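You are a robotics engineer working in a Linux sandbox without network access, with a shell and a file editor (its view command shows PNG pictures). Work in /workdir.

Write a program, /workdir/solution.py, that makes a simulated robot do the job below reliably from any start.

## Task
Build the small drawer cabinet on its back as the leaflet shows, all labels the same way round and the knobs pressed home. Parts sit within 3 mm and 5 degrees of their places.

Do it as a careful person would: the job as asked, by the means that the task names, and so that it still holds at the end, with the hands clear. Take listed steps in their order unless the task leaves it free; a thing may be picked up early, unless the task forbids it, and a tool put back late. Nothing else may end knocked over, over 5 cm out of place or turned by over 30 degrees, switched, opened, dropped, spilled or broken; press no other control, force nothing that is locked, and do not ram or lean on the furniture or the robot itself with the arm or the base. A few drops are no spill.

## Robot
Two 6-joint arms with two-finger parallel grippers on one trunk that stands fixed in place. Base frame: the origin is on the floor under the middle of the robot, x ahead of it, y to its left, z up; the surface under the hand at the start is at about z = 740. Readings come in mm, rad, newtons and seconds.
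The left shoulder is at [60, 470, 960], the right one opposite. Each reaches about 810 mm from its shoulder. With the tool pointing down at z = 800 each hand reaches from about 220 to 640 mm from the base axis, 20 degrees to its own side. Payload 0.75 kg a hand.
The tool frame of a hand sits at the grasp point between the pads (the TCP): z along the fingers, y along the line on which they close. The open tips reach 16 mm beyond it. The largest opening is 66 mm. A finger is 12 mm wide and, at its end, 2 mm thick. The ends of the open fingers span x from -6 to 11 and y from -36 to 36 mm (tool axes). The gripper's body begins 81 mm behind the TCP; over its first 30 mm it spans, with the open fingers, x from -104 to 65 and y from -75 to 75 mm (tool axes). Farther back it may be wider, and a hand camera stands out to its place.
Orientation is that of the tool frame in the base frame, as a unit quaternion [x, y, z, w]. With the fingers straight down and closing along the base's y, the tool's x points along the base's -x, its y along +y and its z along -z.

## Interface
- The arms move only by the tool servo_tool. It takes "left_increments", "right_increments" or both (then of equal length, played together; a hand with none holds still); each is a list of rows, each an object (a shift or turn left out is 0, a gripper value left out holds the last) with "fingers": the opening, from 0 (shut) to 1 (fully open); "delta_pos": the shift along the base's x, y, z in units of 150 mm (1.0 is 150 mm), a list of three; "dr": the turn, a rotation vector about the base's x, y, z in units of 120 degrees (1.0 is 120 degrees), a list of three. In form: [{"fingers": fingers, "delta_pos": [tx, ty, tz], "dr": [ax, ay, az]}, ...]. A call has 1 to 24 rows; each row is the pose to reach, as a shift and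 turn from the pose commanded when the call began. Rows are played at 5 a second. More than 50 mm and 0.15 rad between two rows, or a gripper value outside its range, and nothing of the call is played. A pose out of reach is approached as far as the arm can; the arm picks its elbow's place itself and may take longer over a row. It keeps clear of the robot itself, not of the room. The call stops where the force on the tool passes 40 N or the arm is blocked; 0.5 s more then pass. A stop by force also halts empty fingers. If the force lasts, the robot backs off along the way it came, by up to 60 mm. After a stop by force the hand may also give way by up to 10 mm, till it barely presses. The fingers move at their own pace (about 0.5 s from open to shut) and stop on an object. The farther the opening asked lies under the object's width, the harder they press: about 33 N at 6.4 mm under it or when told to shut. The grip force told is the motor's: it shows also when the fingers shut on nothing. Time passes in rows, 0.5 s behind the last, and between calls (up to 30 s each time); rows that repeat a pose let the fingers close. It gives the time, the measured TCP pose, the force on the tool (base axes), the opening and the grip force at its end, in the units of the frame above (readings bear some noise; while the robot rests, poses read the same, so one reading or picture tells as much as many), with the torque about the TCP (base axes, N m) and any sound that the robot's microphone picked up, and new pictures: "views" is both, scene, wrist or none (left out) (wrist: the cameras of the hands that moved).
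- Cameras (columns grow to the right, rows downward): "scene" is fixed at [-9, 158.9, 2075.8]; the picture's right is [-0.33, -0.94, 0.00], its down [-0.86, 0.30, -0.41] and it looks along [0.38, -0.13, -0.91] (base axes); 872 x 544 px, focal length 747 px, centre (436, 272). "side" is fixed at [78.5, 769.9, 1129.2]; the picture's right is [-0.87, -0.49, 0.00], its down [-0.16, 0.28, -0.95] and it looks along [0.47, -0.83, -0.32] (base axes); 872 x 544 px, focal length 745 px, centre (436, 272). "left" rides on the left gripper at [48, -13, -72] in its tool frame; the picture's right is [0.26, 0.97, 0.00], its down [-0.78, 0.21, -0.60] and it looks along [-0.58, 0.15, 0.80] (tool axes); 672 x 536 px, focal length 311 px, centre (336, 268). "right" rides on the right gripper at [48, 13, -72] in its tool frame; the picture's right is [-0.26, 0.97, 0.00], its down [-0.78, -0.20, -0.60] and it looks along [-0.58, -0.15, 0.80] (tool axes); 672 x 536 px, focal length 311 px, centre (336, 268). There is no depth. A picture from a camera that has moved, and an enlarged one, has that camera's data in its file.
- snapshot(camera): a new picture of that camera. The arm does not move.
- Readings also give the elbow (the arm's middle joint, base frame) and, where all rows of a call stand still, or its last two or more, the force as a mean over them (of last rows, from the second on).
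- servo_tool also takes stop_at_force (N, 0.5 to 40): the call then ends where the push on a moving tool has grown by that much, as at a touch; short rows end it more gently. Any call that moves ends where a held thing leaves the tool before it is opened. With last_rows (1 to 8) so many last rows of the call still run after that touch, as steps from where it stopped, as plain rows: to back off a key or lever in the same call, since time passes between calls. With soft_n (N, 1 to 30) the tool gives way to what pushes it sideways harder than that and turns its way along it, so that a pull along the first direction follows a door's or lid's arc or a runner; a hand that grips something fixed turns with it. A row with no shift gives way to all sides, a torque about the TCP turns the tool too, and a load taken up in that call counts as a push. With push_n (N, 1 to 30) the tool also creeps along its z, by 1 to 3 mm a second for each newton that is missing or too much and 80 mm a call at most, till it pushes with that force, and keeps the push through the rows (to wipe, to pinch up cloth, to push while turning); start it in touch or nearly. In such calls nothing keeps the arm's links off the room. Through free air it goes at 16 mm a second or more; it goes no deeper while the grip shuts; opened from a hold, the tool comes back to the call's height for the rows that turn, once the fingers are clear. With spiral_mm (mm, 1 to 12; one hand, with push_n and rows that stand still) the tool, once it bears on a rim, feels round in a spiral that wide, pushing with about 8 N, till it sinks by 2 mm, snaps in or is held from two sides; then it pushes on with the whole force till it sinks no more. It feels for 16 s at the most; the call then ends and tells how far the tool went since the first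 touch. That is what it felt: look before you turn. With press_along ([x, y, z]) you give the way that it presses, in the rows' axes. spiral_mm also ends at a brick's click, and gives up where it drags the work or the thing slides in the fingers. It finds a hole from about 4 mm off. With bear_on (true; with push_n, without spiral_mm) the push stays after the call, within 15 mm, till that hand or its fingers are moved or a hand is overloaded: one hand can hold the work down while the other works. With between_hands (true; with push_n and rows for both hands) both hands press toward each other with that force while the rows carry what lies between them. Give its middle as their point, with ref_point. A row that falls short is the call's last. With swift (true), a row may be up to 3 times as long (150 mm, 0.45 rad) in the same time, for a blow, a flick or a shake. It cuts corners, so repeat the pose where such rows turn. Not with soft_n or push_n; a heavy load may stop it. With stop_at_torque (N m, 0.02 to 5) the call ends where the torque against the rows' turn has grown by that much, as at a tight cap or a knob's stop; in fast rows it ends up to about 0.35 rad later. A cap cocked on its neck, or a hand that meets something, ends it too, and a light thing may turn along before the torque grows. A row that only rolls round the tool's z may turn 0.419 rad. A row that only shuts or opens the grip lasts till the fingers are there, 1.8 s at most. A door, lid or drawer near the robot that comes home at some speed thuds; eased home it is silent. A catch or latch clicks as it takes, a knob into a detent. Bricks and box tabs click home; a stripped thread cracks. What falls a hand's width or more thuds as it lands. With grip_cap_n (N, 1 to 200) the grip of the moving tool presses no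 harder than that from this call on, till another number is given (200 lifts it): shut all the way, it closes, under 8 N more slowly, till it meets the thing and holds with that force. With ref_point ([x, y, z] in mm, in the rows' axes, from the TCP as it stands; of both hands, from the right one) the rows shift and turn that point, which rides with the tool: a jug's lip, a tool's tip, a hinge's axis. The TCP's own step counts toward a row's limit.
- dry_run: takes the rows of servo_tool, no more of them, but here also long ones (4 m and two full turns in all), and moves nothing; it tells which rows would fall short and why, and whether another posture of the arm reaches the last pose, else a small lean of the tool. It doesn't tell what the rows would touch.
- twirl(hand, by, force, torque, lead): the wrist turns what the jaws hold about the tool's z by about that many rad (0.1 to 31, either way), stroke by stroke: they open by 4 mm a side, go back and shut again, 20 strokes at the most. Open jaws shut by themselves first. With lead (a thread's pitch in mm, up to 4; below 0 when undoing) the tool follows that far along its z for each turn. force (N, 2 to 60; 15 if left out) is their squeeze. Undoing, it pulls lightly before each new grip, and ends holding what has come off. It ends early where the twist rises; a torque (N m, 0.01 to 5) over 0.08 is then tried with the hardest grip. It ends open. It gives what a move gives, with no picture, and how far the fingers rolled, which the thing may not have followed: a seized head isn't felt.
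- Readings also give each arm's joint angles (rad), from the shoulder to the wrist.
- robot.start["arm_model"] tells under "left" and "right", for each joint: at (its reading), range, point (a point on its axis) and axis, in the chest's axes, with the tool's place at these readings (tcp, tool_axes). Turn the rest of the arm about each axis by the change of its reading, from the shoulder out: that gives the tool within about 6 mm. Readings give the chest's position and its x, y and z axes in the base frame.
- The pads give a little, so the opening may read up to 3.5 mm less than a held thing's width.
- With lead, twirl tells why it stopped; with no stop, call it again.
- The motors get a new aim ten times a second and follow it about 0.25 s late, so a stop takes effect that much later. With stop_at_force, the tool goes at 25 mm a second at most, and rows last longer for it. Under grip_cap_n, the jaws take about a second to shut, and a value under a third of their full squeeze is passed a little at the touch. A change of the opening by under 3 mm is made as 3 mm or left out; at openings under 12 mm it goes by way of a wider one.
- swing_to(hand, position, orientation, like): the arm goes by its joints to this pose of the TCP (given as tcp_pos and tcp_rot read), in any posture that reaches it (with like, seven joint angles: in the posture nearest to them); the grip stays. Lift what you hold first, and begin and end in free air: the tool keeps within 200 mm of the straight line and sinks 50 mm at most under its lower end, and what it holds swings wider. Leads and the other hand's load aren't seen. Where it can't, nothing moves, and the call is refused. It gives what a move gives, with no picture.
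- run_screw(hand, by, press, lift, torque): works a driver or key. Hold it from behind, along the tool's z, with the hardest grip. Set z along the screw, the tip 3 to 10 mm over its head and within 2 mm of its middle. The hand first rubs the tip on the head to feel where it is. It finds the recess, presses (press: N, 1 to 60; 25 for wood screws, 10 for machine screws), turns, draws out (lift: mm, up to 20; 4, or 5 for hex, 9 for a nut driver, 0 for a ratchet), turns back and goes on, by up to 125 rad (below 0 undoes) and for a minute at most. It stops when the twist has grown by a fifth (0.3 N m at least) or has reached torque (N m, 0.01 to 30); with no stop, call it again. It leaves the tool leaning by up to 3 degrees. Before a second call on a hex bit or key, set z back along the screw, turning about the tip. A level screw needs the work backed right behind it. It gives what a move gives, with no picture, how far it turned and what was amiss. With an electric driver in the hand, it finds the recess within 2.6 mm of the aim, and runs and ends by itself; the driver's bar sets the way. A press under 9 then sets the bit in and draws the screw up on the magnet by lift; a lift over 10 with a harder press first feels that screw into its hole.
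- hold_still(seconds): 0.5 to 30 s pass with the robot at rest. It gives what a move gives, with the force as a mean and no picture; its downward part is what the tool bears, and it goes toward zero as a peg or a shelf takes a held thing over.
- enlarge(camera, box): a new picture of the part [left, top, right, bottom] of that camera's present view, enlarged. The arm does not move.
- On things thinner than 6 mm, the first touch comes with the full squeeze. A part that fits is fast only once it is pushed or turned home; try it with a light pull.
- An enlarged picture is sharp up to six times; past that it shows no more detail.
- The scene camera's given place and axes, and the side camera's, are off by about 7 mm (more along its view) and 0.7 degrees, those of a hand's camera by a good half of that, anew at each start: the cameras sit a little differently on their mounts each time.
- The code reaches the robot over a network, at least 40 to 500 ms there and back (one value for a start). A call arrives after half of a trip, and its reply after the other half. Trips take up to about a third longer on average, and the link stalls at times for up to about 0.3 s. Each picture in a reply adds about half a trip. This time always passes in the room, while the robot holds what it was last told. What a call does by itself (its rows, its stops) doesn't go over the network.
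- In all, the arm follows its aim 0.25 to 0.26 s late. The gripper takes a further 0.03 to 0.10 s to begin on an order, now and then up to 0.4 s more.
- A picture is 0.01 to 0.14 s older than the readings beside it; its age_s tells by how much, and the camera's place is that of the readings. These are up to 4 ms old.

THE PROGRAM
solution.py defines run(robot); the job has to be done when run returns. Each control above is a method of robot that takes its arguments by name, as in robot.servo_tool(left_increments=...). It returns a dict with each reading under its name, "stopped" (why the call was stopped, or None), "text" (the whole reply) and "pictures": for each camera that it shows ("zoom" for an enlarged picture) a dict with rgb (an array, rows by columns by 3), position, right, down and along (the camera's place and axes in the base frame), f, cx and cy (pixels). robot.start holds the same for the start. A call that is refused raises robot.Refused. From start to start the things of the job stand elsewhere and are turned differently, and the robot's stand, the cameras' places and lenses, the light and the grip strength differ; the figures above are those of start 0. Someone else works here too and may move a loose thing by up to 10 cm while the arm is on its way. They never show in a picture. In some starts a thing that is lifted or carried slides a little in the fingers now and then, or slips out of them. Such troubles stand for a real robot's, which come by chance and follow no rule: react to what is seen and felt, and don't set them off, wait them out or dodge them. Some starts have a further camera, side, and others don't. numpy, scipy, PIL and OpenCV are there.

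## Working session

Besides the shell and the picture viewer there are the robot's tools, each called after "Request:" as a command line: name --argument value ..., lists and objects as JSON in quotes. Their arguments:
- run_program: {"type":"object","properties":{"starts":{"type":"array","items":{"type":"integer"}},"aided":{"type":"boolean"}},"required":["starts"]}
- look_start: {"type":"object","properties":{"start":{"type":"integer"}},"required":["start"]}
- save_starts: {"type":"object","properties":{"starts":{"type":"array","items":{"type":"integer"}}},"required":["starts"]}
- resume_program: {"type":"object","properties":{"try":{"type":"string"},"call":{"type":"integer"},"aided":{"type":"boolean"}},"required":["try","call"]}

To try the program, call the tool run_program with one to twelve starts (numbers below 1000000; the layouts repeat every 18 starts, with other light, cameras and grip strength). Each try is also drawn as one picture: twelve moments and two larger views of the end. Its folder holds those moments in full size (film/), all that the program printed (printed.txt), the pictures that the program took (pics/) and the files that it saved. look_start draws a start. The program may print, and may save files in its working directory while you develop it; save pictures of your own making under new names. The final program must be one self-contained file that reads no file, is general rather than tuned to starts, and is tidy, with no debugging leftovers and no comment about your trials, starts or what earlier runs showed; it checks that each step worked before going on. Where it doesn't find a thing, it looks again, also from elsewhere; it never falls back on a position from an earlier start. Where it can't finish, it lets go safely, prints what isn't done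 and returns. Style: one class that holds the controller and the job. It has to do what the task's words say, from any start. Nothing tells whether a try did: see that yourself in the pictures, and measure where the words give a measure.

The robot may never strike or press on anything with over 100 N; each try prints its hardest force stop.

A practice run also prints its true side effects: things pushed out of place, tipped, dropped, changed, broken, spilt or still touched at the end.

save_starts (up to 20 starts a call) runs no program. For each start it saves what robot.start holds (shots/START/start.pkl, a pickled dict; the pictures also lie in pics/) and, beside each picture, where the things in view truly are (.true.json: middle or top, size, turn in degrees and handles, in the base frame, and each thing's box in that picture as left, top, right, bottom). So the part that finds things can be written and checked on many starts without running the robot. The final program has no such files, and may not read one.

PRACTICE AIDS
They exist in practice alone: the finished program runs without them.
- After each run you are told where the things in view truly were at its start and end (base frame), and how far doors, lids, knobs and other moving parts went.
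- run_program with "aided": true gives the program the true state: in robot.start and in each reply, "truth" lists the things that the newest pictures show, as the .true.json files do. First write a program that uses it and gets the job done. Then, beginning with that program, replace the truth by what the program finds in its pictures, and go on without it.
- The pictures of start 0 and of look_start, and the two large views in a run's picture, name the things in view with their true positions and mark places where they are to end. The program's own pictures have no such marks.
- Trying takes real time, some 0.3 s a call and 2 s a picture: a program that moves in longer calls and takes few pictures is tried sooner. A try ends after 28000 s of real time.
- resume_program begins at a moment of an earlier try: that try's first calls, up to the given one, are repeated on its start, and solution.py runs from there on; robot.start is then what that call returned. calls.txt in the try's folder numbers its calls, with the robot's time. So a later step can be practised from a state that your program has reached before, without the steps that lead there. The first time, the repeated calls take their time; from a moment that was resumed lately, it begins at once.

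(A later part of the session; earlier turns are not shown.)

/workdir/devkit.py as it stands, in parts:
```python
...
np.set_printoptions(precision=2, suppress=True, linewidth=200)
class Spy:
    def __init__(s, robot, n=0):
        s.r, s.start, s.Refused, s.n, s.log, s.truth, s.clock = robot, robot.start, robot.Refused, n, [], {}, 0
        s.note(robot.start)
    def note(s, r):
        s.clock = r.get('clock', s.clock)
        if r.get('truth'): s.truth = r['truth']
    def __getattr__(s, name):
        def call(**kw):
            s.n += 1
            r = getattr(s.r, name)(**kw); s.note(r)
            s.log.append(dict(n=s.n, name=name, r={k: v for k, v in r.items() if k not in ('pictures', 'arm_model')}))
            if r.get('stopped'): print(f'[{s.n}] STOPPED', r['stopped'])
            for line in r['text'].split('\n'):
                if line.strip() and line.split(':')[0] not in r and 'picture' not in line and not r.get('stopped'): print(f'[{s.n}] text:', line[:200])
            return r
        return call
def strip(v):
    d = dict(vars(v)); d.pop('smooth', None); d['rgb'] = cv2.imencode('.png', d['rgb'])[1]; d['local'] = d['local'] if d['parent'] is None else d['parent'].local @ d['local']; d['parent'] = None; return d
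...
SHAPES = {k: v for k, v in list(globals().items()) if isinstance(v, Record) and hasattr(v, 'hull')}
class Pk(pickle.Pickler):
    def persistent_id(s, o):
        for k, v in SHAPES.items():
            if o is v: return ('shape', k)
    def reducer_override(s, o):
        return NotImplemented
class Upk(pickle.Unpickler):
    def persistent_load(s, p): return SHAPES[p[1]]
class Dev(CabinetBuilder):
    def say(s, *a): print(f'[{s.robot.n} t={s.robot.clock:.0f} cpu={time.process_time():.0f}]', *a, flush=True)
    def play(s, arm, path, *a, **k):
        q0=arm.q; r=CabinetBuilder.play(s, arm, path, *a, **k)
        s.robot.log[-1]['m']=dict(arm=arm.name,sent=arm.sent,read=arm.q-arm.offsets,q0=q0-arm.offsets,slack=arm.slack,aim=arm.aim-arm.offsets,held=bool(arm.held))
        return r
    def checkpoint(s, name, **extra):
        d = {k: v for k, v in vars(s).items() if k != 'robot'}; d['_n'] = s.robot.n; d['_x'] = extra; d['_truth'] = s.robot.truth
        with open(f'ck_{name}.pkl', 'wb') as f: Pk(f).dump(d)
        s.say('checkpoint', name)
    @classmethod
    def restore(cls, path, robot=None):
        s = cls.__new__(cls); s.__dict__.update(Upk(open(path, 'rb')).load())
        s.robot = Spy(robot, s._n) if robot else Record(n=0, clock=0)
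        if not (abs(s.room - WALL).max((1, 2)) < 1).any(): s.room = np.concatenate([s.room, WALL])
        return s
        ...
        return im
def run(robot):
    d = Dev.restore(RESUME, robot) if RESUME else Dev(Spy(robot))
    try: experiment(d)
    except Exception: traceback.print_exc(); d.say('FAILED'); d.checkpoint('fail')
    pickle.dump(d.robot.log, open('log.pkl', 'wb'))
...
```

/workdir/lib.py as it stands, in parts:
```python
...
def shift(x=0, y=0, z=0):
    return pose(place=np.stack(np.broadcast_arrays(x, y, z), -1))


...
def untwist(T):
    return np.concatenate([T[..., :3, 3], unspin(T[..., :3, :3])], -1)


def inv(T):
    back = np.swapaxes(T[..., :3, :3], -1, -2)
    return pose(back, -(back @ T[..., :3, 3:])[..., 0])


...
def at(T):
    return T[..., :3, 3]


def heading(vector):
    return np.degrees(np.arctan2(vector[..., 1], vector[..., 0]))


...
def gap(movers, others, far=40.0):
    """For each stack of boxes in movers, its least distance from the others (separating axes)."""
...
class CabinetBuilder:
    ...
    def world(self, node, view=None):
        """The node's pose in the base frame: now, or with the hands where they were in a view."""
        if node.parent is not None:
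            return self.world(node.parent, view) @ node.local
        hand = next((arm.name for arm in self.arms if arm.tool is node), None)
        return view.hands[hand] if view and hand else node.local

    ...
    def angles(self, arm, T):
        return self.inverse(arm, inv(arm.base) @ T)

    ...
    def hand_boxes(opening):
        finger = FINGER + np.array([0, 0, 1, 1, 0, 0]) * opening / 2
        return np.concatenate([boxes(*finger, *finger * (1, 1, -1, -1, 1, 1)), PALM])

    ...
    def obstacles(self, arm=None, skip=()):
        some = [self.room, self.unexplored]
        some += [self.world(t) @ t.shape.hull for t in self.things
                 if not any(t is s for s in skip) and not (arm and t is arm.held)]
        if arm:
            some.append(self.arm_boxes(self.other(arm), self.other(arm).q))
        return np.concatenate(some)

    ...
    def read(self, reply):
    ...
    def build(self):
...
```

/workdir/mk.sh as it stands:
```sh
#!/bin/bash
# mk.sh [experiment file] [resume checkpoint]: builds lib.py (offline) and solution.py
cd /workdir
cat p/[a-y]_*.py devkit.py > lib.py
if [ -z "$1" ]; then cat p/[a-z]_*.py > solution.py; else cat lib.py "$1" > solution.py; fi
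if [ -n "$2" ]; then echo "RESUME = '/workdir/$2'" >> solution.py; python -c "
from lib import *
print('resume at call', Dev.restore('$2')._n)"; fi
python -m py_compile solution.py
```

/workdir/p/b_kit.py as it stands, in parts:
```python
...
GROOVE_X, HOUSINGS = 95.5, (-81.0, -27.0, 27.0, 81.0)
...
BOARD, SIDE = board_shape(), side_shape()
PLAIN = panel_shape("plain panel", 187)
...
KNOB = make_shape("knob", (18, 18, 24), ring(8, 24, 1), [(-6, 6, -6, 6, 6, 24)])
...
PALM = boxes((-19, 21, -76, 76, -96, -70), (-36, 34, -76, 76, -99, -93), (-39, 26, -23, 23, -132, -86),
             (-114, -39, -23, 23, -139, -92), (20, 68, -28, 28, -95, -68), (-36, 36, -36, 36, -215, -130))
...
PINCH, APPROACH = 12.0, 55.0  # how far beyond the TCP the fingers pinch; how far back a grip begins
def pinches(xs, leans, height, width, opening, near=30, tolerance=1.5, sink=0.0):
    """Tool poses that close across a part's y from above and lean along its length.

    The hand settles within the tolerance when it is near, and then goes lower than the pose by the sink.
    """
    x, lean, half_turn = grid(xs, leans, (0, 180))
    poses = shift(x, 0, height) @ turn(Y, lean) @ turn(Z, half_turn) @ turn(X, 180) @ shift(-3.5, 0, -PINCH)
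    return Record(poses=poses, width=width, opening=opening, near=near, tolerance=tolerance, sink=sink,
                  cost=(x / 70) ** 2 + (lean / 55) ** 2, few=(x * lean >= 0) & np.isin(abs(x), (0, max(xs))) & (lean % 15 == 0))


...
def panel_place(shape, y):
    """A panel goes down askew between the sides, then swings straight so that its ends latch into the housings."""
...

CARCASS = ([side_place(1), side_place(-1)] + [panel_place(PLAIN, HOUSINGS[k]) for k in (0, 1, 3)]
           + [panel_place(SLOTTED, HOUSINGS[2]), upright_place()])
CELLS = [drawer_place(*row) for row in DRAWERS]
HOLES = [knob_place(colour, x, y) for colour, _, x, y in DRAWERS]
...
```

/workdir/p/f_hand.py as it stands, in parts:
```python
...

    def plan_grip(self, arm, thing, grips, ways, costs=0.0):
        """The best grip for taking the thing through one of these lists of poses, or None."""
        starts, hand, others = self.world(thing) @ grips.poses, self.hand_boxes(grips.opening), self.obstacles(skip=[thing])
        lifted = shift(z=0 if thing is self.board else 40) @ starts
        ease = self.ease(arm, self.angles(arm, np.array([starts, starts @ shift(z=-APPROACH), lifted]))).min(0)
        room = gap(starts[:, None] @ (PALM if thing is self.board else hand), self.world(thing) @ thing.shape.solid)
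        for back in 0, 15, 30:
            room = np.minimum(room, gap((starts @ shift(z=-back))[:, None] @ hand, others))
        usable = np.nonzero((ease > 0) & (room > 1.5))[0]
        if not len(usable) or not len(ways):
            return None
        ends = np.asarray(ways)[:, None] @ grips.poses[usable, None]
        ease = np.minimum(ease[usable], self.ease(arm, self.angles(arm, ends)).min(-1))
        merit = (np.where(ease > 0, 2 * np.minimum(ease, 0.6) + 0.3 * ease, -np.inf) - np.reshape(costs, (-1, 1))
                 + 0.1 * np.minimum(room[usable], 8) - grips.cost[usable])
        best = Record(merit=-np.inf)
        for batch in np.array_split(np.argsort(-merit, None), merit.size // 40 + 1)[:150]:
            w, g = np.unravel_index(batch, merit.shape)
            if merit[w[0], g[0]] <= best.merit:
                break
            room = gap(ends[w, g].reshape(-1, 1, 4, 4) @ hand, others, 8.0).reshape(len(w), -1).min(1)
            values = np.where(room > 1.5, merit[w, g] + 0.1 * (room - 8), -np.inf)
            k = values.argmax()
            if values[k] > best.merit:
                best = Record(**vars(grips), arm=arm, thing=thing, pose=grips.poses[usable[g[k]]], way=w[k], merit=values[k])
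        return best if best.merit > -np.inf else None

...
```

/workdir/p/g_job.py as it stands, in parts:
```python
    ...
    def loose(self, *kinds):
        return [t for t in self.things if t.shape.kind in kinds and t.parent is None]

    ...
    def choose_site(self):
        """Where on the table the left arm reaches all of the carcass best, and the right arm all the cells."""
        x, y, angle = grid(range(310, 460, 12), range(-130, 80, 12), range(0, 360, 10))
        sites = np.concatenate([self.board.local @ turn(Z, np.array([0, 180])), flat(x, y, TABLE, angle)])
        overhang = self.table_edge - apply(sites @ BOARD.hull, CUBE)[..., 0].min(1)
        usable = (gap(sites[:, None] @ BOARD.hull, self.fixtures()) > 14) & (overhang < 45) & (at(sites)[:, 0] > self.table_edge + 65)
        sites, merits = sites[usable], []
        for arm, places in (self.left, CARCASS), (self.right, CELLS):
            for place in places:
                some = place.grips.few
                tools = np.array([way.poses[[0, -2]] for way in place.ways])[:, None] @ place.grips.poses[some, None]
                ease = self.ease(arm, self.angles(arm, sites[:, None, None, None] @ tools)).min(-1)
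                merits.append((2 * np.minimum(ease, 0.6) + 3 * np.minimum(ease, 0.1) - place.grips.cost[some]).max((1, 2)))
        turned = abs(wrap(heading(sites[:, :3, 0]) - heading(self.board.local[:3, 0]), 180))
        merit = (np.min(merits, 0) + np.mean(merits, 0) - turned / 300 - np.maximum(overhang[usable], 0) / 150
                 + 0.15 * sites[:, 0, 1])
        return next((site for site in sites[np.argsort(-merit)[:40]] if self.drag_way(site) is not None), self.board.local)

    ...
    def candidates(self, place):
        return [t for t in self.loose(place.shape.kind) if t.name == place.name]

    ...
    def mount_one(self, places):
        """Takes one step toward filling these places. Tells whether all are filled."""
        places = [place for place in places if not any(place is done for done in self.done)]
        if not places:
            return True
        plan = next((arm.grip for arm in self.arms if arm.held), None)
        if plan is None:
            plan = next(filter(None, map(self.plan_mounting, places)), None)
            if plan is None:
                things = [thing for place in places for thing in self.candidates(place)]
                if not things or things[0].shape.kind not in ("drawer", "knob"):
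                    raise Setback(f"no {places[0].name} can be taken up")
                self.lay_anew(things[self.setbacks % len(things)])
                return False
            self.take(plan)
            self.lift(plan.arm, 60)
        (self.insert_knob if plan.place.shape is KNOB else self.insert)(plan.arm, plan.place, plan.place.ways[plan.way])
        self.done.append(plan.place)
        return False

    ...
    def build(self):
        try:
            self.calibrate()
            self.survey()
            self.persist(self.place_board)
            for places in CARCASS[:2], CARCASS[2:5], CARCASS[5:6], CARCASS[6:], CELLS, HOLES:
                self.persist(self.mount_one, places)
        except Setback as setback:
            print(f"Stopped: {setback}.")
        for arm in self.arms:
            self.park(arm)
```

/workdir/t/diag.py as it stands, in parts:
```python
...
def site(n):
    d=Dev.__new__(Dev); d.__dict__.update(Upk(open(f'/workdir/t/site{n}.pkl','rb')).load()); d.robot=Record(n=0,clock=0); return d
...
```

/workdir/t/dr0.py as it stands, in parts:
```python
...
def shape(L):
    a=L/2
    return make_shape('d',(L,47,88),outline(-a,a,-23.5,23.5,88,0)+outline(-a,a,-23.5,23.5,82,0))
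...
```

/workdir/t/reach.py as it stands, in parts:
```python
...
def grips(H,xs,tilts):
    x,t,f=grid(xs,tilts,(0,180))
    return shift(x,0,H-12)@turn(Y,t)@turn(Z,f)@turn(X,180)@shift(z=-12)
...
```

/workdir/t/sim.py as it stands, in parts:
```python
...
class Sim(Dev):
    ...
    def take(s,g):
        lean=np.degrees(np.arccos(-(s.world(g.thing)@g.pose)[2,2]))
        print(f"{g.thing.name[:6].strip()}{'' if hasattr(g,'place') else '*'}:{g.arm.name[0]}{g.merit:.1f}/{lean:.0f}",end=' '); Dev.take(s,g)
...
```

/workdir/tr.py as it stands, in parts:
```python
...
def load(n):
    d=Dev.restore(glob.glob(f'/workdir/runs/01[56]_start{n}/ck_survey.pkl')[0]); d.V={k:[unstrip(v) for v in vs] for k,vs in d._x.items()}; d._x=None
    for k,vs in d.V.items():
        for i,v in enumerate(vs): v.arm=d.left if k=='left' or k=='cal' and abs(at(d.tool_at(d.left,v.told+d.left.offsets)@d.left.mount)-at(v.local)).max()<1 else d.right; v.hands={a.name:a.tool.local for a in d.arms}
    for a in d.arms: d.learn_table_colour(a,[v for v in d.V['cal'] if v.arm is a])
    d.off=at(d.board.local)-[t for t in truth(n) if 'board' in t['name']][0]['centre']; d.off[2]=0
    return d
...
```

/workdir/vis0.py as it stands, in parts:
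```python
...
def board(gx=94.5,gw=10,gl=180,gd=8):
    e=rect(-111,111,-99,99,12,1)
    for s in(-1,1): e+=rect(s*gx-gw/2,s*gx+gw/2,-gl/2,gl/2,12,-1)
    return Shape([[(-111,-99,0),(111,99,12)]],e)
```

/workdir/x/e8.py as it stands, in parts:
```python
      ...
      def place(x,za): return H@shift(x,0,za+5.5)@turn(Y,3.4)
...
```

```bash
cd /workdir && python - <<'E'
import re
p='p/b_kit.py'; s=open(p).read()
s=s.replace("""few=(x * lean >= 0) & np.isin(abs(x), (0, max(xs))) & (lean % 15 == 0))""","""few=(x * lean >= 0) & np.isin(abs(x), (0, max(xs))) & np.isin(abs(lean), (0, 15, 30)))""")
s=s.replace("[panel_place(PLAIN, HOUSINGS[k]) for k in (0, 1, 3)]","[panel_place(PLAIN, HOUSINGS[k]) for k in (0, 3, 1)]")
open(p,'w').write(s)
p='p/g_job.py'; s=open(p).read()
s=s.replace("way.poses[[0, -2]] for way in place.ways","way.poses[[0, 5, -2]] for way in place.ways")
s=s.replace("""            plan = next(filter(None, map(self.plan_mounting, places)), None)
""","""            # A panel with little choice gets the first pick from the rack; a drawer that is easy makes room.
            plans = [plan for plan in map(self.plan_mounting, places[:1] if places[0].shape is KNOB else places) if plan]
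            plan = (max if places[0].shape.kind == "drawer" else min)(plans, key=lambda plan: plan.merit, default=None)
""")
s=s.replace("for places in CARCASS[:2], CARCASS[2:5], CARCASS[5:6], CARCASS[6:], CELLS, HOLES:","for places in CARCASS[:2], CARCASS[2:4], CARCASS[4:5], CARCASS[5:6], CARCASS[6:], CELLS, HOLES:")
open(p,'w').write(s)
E
sed -i 's/np.arccos(-(s.world(g.thing)@g.pose)\[2,2\])/np.arccos(np.clip(-(s.world(g.thing)@g.pose)[2,2],-1,1))/' t/sim.py
./mk.sh x/e13.py && (timeout 550 python t/sim.py 0 1 2 4 6 8 > t/simA.txt 2>&1 & timeout 550 python t/sim.py 10 12 13 14 15 17 > t/simB.txt 2>&1; wait; cat t/simA.txt t/simB.txt | uniq)
```

```text
0 [370.  14.] -100 6s knob*:r1.9/0 ->(408,-376) board*:r1.2/15 side:l1.7/25 side:l2.3/0 plain:l2.0/25 plain:l2.3/1 plain:l2.1/5 slotte:l2.2/10 uprigh:l2.2/5 wide d:r1.8/5 blue d:r1.8/0 yellow:r1.8/5 green:r1.5/15 red dr*:r2.9/0 ->(437,-280) red dr:r1.4/20 knob:r2.2/0 knob:r2.0/15 knob:r2.2/0 knob:r1.7/30 knob*:r2.4/0 ->(448,-304) knob:r1.3/46 14s
1 [334. -70.] -20 5s board*:r1.6/15 side:l2.3/1 Setback: no side can be taken up.
Setback: no side can be taken up.
Stopped: no side can be taken up.
7s
2 [334. -22.] -100 6s board*:r-0.1/25 board*:r1.6/15 side:l1.1/30 side:l2.3/0 plain:l2.0/25 plain:l2.3/5 plain:l2.1/10 slotte:l2.1/15 uprigh:l2.1/5 yellow:r1.9/0 blue d:r1.9/0 green:r1.6/1 red dr:r1.5/10 wide d:r0.1/20 knob:r2.2/0 knob:r2.1/15 knob:r2.1/15 knob:r2.1/15 knob*:r2.3/0 ->(424,-320) knob:r0.2/30 14s
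4 [358.  26.] -90 5s board*:l1.1/15 side:l1.6/20 side:l2.3/2 plain:l2.2/15 plain:l2.3/0 plain:l2.1/0 slotte:l2.2/0 uprigh:l2.2/5 wide d:r1.8/5 blue d:r1.8/0 yellow:r1.7/10 green:r1.5/20 red dr*:r2.6/23 ->(437,-300) red dr:r1.3/25 knob:r2.3/0 knob:r1.9/15 knob:r2.2/0 knob:r1.6/30 knob*:r2.0/0 ->(426,-313) knob:r-0.3/30 13s
6 [370.  14.] -100 5s board*:r1.0/25 board*:r2.2/0 side:l1.7/20 side:l2.3/0 plain:l2.0/25 plain:l2.3/0 plain:l2.1/5 slotte:l2.2/10 uprigh:l2.2/5 wide d:r1.8/5 blue d:r1.8/0 yellow:r1.8/5 green:r1.5/20 red dr:r-0.1/35 knob:r2.2/0 knob:r2.0/15 knob:r2.2/0 knob:r1.7/30 knob:r2.0/15 13s
8 [358.  26.] -90 5s yellow*:r1.8/29 ->(377,-220) board*:r2.2/0 side:l1.7/25 side:l2.3/0 plain:l2.2/15 plain:l2.3/0 plain:l2.1/0 slotte:l2.2/5 uprigh:l2.2/5 wide d:r1.8/0 blue d:r1.8/0 yellow:r1.7/5 green:r1.5/20 red dr*:r2.9/0 ->(437,-300) red dr:r1.3/25 knob:r2.2/0 knob:r1.9/15 knob:r2.2/0 knob*:r2.1/0 ->(428,-296) knob*:r2.4/0 ->(428,-300) knob:r0.3/30 knob*:r0.7/20 ->(428,-300) knob:r0.3/30 15s
10 [382. -34.] -100 4s yellow*:r1.2/13 ->(513,-280) board*:r2.1/0 side:l0.3/35 side:l2.2/5 plain:l1.6/40 plain:l2.2/10 plain:l1.9/15 slotte:l2.0/20 uprigh:l1.8/15 blue d:r1.8/5 green:r1.7/5 wide d:r0.6/10 Setback: no clear way for the right arm.
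wide d:r0.6/10 Setback: no clear way for the right arm.
wide d:r0.6/10 red dr*:r2.7/10 ->(469,-400) red dr:r1.6/15 yellow*:r1.4/40 ->(489,-300) yellow:r1.9/0 knob:r2.3/0 knob:r2.2/15 knob:r2.3/0 knob:r2.1/15 knob:r2.2/0 14s
12 [370. -22.] -100 4s yellow*:r2.3/13 ->(477,-520) board*:r2.1/0 side:l0.8/30 side:l2.3/5 plain:l1.8/35 plain:l2.3/5 plain:l2.0/10 slotte:l2.1/20 uprigh:l2.0/10 yellow:r1.9/0 blue d:r1.8/5 green:r1.7/14 wide d:r0.4/10 red dr*:r0.7/38 ->(457,-280) red dr:r1.5/15 knob:r2.3/0 knob:r2.1/15 knob:r2.3/0 knob:r2.0/15 knob:r2.3/0 11s
13 [370.  26.] -100 6s yellow*:r1.6/29 ->(377,-520) board*:r1.7/15 side:l1.8/20 side:l2.3/0 plain:l2.0/20 plain:l2.3/0 plain:l2.1/5 slotte:l2.2/5 uprigh:l2.2/5 green:r1.4/20 wide d:r1.1/0 yellow:r1.0/10 blue d:r0.8/0 Setback: no way to take hold of the red drawer.
Setback: no way to take hold of the red drawer.
Stopped: no way to take hold of the red drawer.
15s
14 [334. -10.] -110 7s board*:r1.6/0 side:l1.9/15 side:l2.3/0 plain:l1.9/30 plain:l2.3/0 plain:l2.1/5 slotte:l2.2/10 uprigh:l2.2/5 blue d:r1.9/1 yellow:r1.9/0 green:r1.2/5 wide d:r0.6/10 red dr*:r2.7/20 ->(438,-309) red dr*:r2.8/20 ->(429,-300) red dr:r1.7/15 knob:r2.3/0 knob:r2.1/15 knob:r2.1/0 knob:r2.1/15 knob:r2.1/15 17s
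15 [370.  14.] -100 6s yellow*:r2.5/0 ->(413,-220) board*:r1.9/0 side:l1.7/25 side:l2.3/0 plain:l2.0/25 plain:l2.3/0 plain:l2.1/5 slotte:l2.2/10 uprigh:l2.2/5 wide d:r1.8/5 blue d:r1.8/0 yellow:r1.8/5 green:r1.5/15 red dr*:r2.9/0 ->(433,-300) red dr:r1.4/20 knob:r2.2/0 knob:r2.0/15 knob:r2.2/0 knob:r1.6/30 knob*:r1.9/0 ->(442,-307) knob:r1.4/46 14s
17 [358.   2.] -100 4s board*:l1.2/25 side:l1.6/25 side:l2.3/0 plain:l2.0/25 plain:l2.3/0 plain:l2.1/5 slotte:l2.2/10 uprigh:l2.2/5 yellow:r1.8/5 blue d:r1.8/0 wide d:r1.8/0 green:r1.6/15 red dr:r1.4/16 knob:r2.3/0 knob:r2.1/15 knob:r2.3/0 knob:r1.7/30 knob:r2.1/15 10s
```

```bash
cd /workdir && python - <<'E'
p='p/f_hand.py'; s=open(p).read()
old=s[s.index("    def plan_grip("):s.index("        if not len(usable) or not len(ways):")]
new='''    def access(self, arm, thing, grips, gone=()):
        """For each grip, the arm's ease and the hand's room in taking the thing up. Ease is below 0 without room."""
        starts, hand = self.world(thing) @ grips.poses, self.hand_boxes(grips.opening)
        lifted = shift(z=0 if thing is self.board else 40) @ starts
        ease = self.ease(arm, self.angles(arm, np.array([starts, starts @ shift(z=-APPROACH), lifted]))).min(0)
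        room = gap(starts[:, None] @ (PALM if thing is self.board else hand), self.world(thing) @ thing.shape.solid)
        for back in 0, 15, 30:
            room = np.minimum(room, gap((starts @ shift(z=-back))[:, None] @ hand, self.obstacles(skip=[thing, *gone])))
        return np.where(room > 1.5, ease, -1), room

    def plan_grip(self, arm, thing, grips, ways, costs=0.0):
        """The best grip for taking the thing through one of these lists of poses, or None."""
        hand, others = self.hand_boxes(grips.opening), self.obstacles(skip=[thing])
        ease, room = self.access(arm, thing, grips)
        usable = np.nonzero(ease > 0)[0]
'''
s=s.replace(old,new); open(p,'w').write(s)
p='p/g_job.py'; s=open(p).read()
old=s[s.index("                some = place.grips.few"):s.index("                merits.append(")]
new='''                some, start = place.grips.few, 1
                if arm is self.left:
                    gone = self.loose("side") if place.shape is not SIDE else ()
                    start = np.max([self.access(arm, t, place.grips, gone)[0][some] for t in self.candidates(place)], 0)
                tools = np.array([way.poses[[0, 5, -2]] for way in place.ways])[:, None] @ place.grips.poses[some, None]
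                ease = np.minimum(start, self.ease(arm, self.angles(arm, sites[:, None, None, None] @ tools)).min(-1))
'''
s=s.replace(old,new); open(p,'w').write(s)
p='p/b_kit.py'; s=open(p).read()
s=s.replace("np.isin(abs(lean), (0, 15, 30)))","(lean % 10 == 0))")
open(p,'w').write(s)
E
./mk.sh x/e13.py && (timeout 550 python t/sim.py 0 1 2 4 6 8 > t/simA.txt 2>&1 & timeout 550 python t/sim.py 10 12 13 14 15 17 > t/simB.txt 2>&1; wait; cat t/simA.txt t/simB.txt | uniq | sed 's/ wide d.*//; s/ blue d.*//; s/ yellow:.*//; s/ green.*//' | grep '^[0-9]')
```

```text
0 [370.  14.] -100 11s knob*:r1.9/0 ->(408,-376) board*:r1.2/15 side:l1.7/25 side:l2.3/0 plain:l2.0/25 plain:l2.3/1 plain:l2.1/5 slotte:l2.2/10 uprigh:l2.2/5
1 [322. -58.] -10 9s board*:r1.6/15 side:l1.6/25 side:l2.3/5 plain:r0.2/40 plain:l2.3/5 plain:l1.2/20 slotte:l2.2/10 uprigh:l2.2/5
2 [334. -22.] -110 10s board*:r-0.1/25 board*:r1.8/0 side:l1.7/20 side:l2.3/0 plain:l1.8/35 plain:l2.3/0 plain:l2.1/5 slotte:l2.1/15 uprigh:l2.1/5
17s
4 [358.  26.] -90 10s board*:l1.1/15 side:l1.6/20 side:l2.3/2 plain:l2.2/15 plain:l2.3/0 plain:l2.1/0 slotte:l2.2/0 uprigh:l2.2/5
6 [370.  14.] -100 10s board*:r1.0/25 board*:r2.2/0 side:l1.7/20 side:l2.3/0 plain:l2.0/25 plain:l2.3/0 plain:l2.1/5 slotte:l2.2/10 uprigh:l2.2/5
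8 [358.  26.] -90 10s yellow*:r1.8/29 ->(377,-220) board*:r2.2/0 side:l1.7/25 side:l2.3/0 plain:l2.2/15 plain:l2.3/0 plain:l2.1/0 slotte:l2.2/5 uprigh:l2.2/5
10 [382. -34.] -100 7s yellow*:r1.2/13 ->(513,-280) board*:r2.1/0 side:l0.3/35 side:l2.2/5 plain:l1.6/40 plain:l2.2/10 plain:l1.9/15 slotte:l2.0/20 uprigh:l1.8/15
12 [370. -22.] -100 8s yellow*:r2.3/13 ->(477,-520) board*:r2.1/0 side:l0.8/30 side:l2.3/5 plain:l1.8/35 plain:l2.3/5 plain:l2.0/10 slotte:l2.1/20 uprigh:l2.0/10
13 [370.  26.] -100 10s yellow*:r1.6/29 ->(377,-520) board*:r1.7/15 side:l1.8/20 side:l2.3/0 plain:l2.0/20 plain:l2.3/0 plain:l2.1/5 slotte:l2.2/5 uprigh:l2.2/5
20s
14 [334. -10.] -110 12s board*:r1.6/0 side:l1.9/15 side:l2.3/0 plain:l1.9/30 plain:l2.3/0 plain:l2.1/5 slotte:l2.2/10 uprigh:l2.2/5
15 [370.  14.] -100 9s yellow*:r2.5/0 ->(413,-220) board*:r1.9/0 side:l1.7/25 side:l2.3/0 plain:l2.0/25 plain:l2.3/0 plain:l2.1/5 slotte:l2.2/10 uprigh:l2.2/5
17 [358.   2.] -100 8s board*:l1.2/25 side:l1.6/25 side:l2.3/0 plain:l2.0/25 plain:l2.3/0 plain:l2.1/5 slotte:l2.2/10 uprigh:l2.2/5
```

```bash
cd /workdir && ls runs/038*/ runs/038*/pics | head -40; f=$(ls runs/038*/pics/*zoom*.json | head -1); cat $f; echo; tail -3 runs/038*/calls.txt | cut -c1-300; du -sh runs; df -h . | tail -1
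```

```text
runs/038_start3/:
calls.txt
ck_fail.pkl
ck_knob0.pkl
film
film.png
log.pkl
pics
printed.txt
solution.py

runs/038_start3/pics:
596_right.json
596_right.png
598_right.json
598_right.png
606_right.json
606_right.png
607_zoom.json
607_zoom.png
612_zoom.json
612_zoom.png
619_zoom.json
619_zoom.png
{"position": [311.8, -0.7, 952.7], "right": [0.8388, 0.5441, 0.0182], "down": [0.4281, -0.6799, 0.5953], "along": [0.3363, -0.4916, -0.8033], "f": 618.9, "cx": 343.0, "cy": 462.3, "age_s": 0.123}
555 1308.7 s servo_tool
556 1310.1 s servo_tool
557 1311.9 s servo_tool
1007M	runs
/dev/vda        252G  2.6G   79G   4% /
```

```bash
cd /workdir && python - <<'E'
s=open('devkit.py').read()
s=s.replace("""            s.log.append(dict(n=s.n, name=name, r={k: v for k, v in r.items() if k not in ('pictures', 'arm_model')}))
            if r.get('stopped'): print(f'[{s.n}] STOPPED', r['stopped'])
            for line in r['text'].split('\\n'):
                if line.strip() and line.split(':')[0] not in r and 'picture' not in line and not r.get('stopped'): print(f'[{s.n}] text:', line[:200])
""","""            s.log.append(dict(n=s.n, name=name, r={k: v for k, v in r.items() if k not in ('pictures', 'arm_model')},
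                              pics={c: {k: v for k, v in p.items() if k != 'rgb'} for c, p in r.get('pictures', {}).items()}))
            if r.get('stopped'): note(f'[{s.n}] STOPPED', r['stopped'])
            for line in r['text'].split('\\n'):
                if line.strip() and line.split(':')[0] not in r and 'picture' not in line and 'truth' not in line and not r.get('stopped'): note(f'[{s.n}] text:', line[:200])
""")
s=s.replace("class Spy:","""LOGFILE = None
def note(*a):
    if LOGFILE:
        with open(LOGFILE, 'a') as f: print(*a, file=f)
    else: print(*a, flush=True)
class Spy:""")
s=s.replace("def say(s, *a): print(f'[{s.robot.n} t={s.robot.clock:.0f} cpu={time.process_time():.0f}]', *a, flush=True)","def say(s, *a): note(f'[{s.robot.n} t={s.robot.clock:.0f}]', *a)")
s=s.replace("""        s.say('checkpoint', name)
""","")
s=s.replace("""            s.n += 1
            r = getattr(s.r, name)(**kw); s.note(r)
""","""            try: r = getattr(s.r, name)(**kw)
            except s.Refused as e: note(f'[{s.n}] REFUSED', name, str(e)[:200]); s.log.append(dict(n=s.n, name=name, refused=str(e), pics={})); raise
            s.n += 1; s.note(r)
""")
i=s.index("def run(robot):")
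s=s[:i]+'''D6 = np.array([1, 1, 1, 57.3, 57.3, 57.3])
def six(A, B): return (untwist(inv(A) @ B) * D6).round(1)
class Full(Dev):
    """The job with a log line for each step and a checkpoint before each."""
    HOOK = None
    def ck(s, name):
        if not s.HOOK: s.checkpoint(f'{s.robot.n:04d}'); s.say('CK', name)
    def calibrate(s):
        if not s.sightings: Dev.calibrate(s); s.say('calibrated', len(s.sightings), [a.tips_sighting is not None for a in s.arms], at(s.board.local).round(), heading(s.board.local[:3, 0]).round()); s.ck('cal')
    def survey(s):
        if not s.tray: Dev.survey(s); s.tell()
    def survey_loose(s): Dev.survey_loose(s); s.tell()
    def tell(s): s.say('loose:', *[f"{t.name[:3]}({t.local[0,3]:.0f},{t.local[1,3]:.0f},{t.local[2,2]:.1f})" for t in s.loose('drawer', 'knob')])
    def place_board(s):
        if s.done: return True
        s.ck('board'); r = Dev.place_board(s); s.say('board', r, at(s.board.local).round(), heading(s.board.local[:3, 0]).round(), 'site', at(s.site).round(), heading(s.site[:3, 0]).round()); return r
    def mount_one(s, places):
        if not all(any(p is q for q in s.done) for p in places) and not any(a.held for a in s.arms): s.ck(f'{len(s.done)} done')
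        return Dev.mount_one(s, places)
    def take(s, g):
        T = s.world(g.thing); s.say('take', g.thing.name, g.arm.name, f'merit {g.merit:.1f} lean {np.degrees(np.arccos(np.clip(-(T @ g.pose)[2, 2], -1, 1))):.0f}', at(T).round(), 'for', at(g.place.ways[g.way].home).round() if hasattr(g, 'place') else '-')
        try: Dev.take(s, g)
        finally: s.say('  taken: open', g.arm.opening, 'moved', six(T, s.world(g.thing)))
    def refit(s, view, t):
        T = t.local; r = Dev.refit(s, view, t); s.say('  refit', t.name, r, round(t.match, 2), six(T, t.local)); return r
    def set_down(s, arm, T): s.say('set down', at(T).round(), T[:3, 2]); Dev.set_down(s, arm, T)
    def watch(s, arm, target):
        b, t = s.board.local, arm.held.local; Dev.watch(s, arm, target)
        s.say('  watch: board', six(b, s.board.local), 'held', six(t, arm.held.local), round(arm.held.match, 2), arm.held.shown)
    def lead_in(s, arm, place, way, board):
        r = Dev.lead_in(s, arm, place, way, board); s.say('  lead_in', r, six(board @ way.home, s.world(arm.held))); return r
    def latch_in(s, arm, way, board):
        r = Dev.latch_in(s, arm, way, board); s.say('  latch_in', r, six(board @ way.home, s.world(arm.held))); return r
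    def misplacement(s, views, t):
        r = Dev.misplacement(s, views, t); s.say('  misplaced', round(r, 1), round(t.match, 2), t.shown, six(t.home, t.local)); return r
    def tap(s, arm, T):
        r = Dev.tap(s, arm, T); s.say('  tap', round(r, 1)); return r
    def press_home(s, arm, point):
        r = Dev.press_home(s, arm, point); s.say('  press', r); return r
    def recover(s): s.say('RECOVER'); Dev.recover(s)
PLACES = CARCASS + CELLS + HOLES
class Replay:
    """Plays the replies of an earlier try back."""
    class Refused(Exception): pass
    def __init__(s, folder, n):
        log = pickle.load(open(folder + '/log.pkl', 'rb')); files = sorted(glob.glob(folder + '/pics/*.png'), key=lambda f: int(os.path.basename(f).split('_')[0]))
        for e in log[::-1]:
            for c in list(e['pics'])[::-1]: e['pics'][c]['file'] = files.pop()
        s.log, s.start = [e for e in log if e['n'] > n or e['n'] == n and 'refused' in e], {}
    def __getattr__(s, name):
        def call(**kw):
            if not s.log: raise EOFError
            e = s.log.pop(0); assert e['name'] == name, (e['n'], e['name'], name)
            if 'refused' in e: raise s.Refused(e['refused'])
            return dict(e['r'], pictures={c: dict(p, rgb=cv2.imread(p['file'])[..., ::-1].copy()) for c, p in e['pics'].items()})
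        return call
def replay(folder, n, cls=None):
    d = (cls or Full).restore(f'{folder}/ck_{n:04d}.pkl', Replay(folder, n)); d.HOOK = True; return d
def run(robot):
    global LOGFILE
    LOGFILE = 'log.txt'
    d = Full.restore(RESUME, robot) if RESUME else Full(Spy(robot))
    try: experiment(d)
    except Exception: traceback.print_exc(limit=-3); d.say('FAILED'); d.checkpoint('fail')
    print('done', len(d.done), 'of 17; calls', d.robot.n, 'cpu', round(time.process_time()))
    pickle.dump(d.robot.log, open('log.pkl', 'wb'))
RESUME = None
'''
s=s.replace("""            if o is v: return ('shape', k)
""","""            if o is v: return ('shape', k)
        for k, v in enumerate(PLACES):
            if o is v: return ('place', k)
""").replace("def persistent_load(s, p): return SHAPES[p[1]]","def persistent_load(s, p): return (SHAPES if p[0] == 'shape' else PLACES)[p[1]]")
s=s.replace("s.robot.log[-1]['m']=","if s.robot.log: s.robot.log[-1]['m']=")
open('devkit.py','w').write(s)
E
cat > x/full.py <<'E'
def experiment(d):
    d.build()
E
./mk.sh x/full.py && python -c "import lib" && python t/sim.py 17
```

```text
17 [358.   2.] -100 8s board*:l1.2/25 side:l1.6/25 side:l2.3/0 plain:l2.0/25 plain:l2.3/0 plain:l2.1/5 slotte:l2.2/10 uprigh:l2.2/5 yellow:r1.8/5 blue d:r1.8/0 wide d:r1.8/0 green:r1.6/15 red dr:r1.4/16 knob:r2.3/0 knob:r2.1/15 knob:r2.3/0 knob:r1.7/30 knob:r2.1/15 14s
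```

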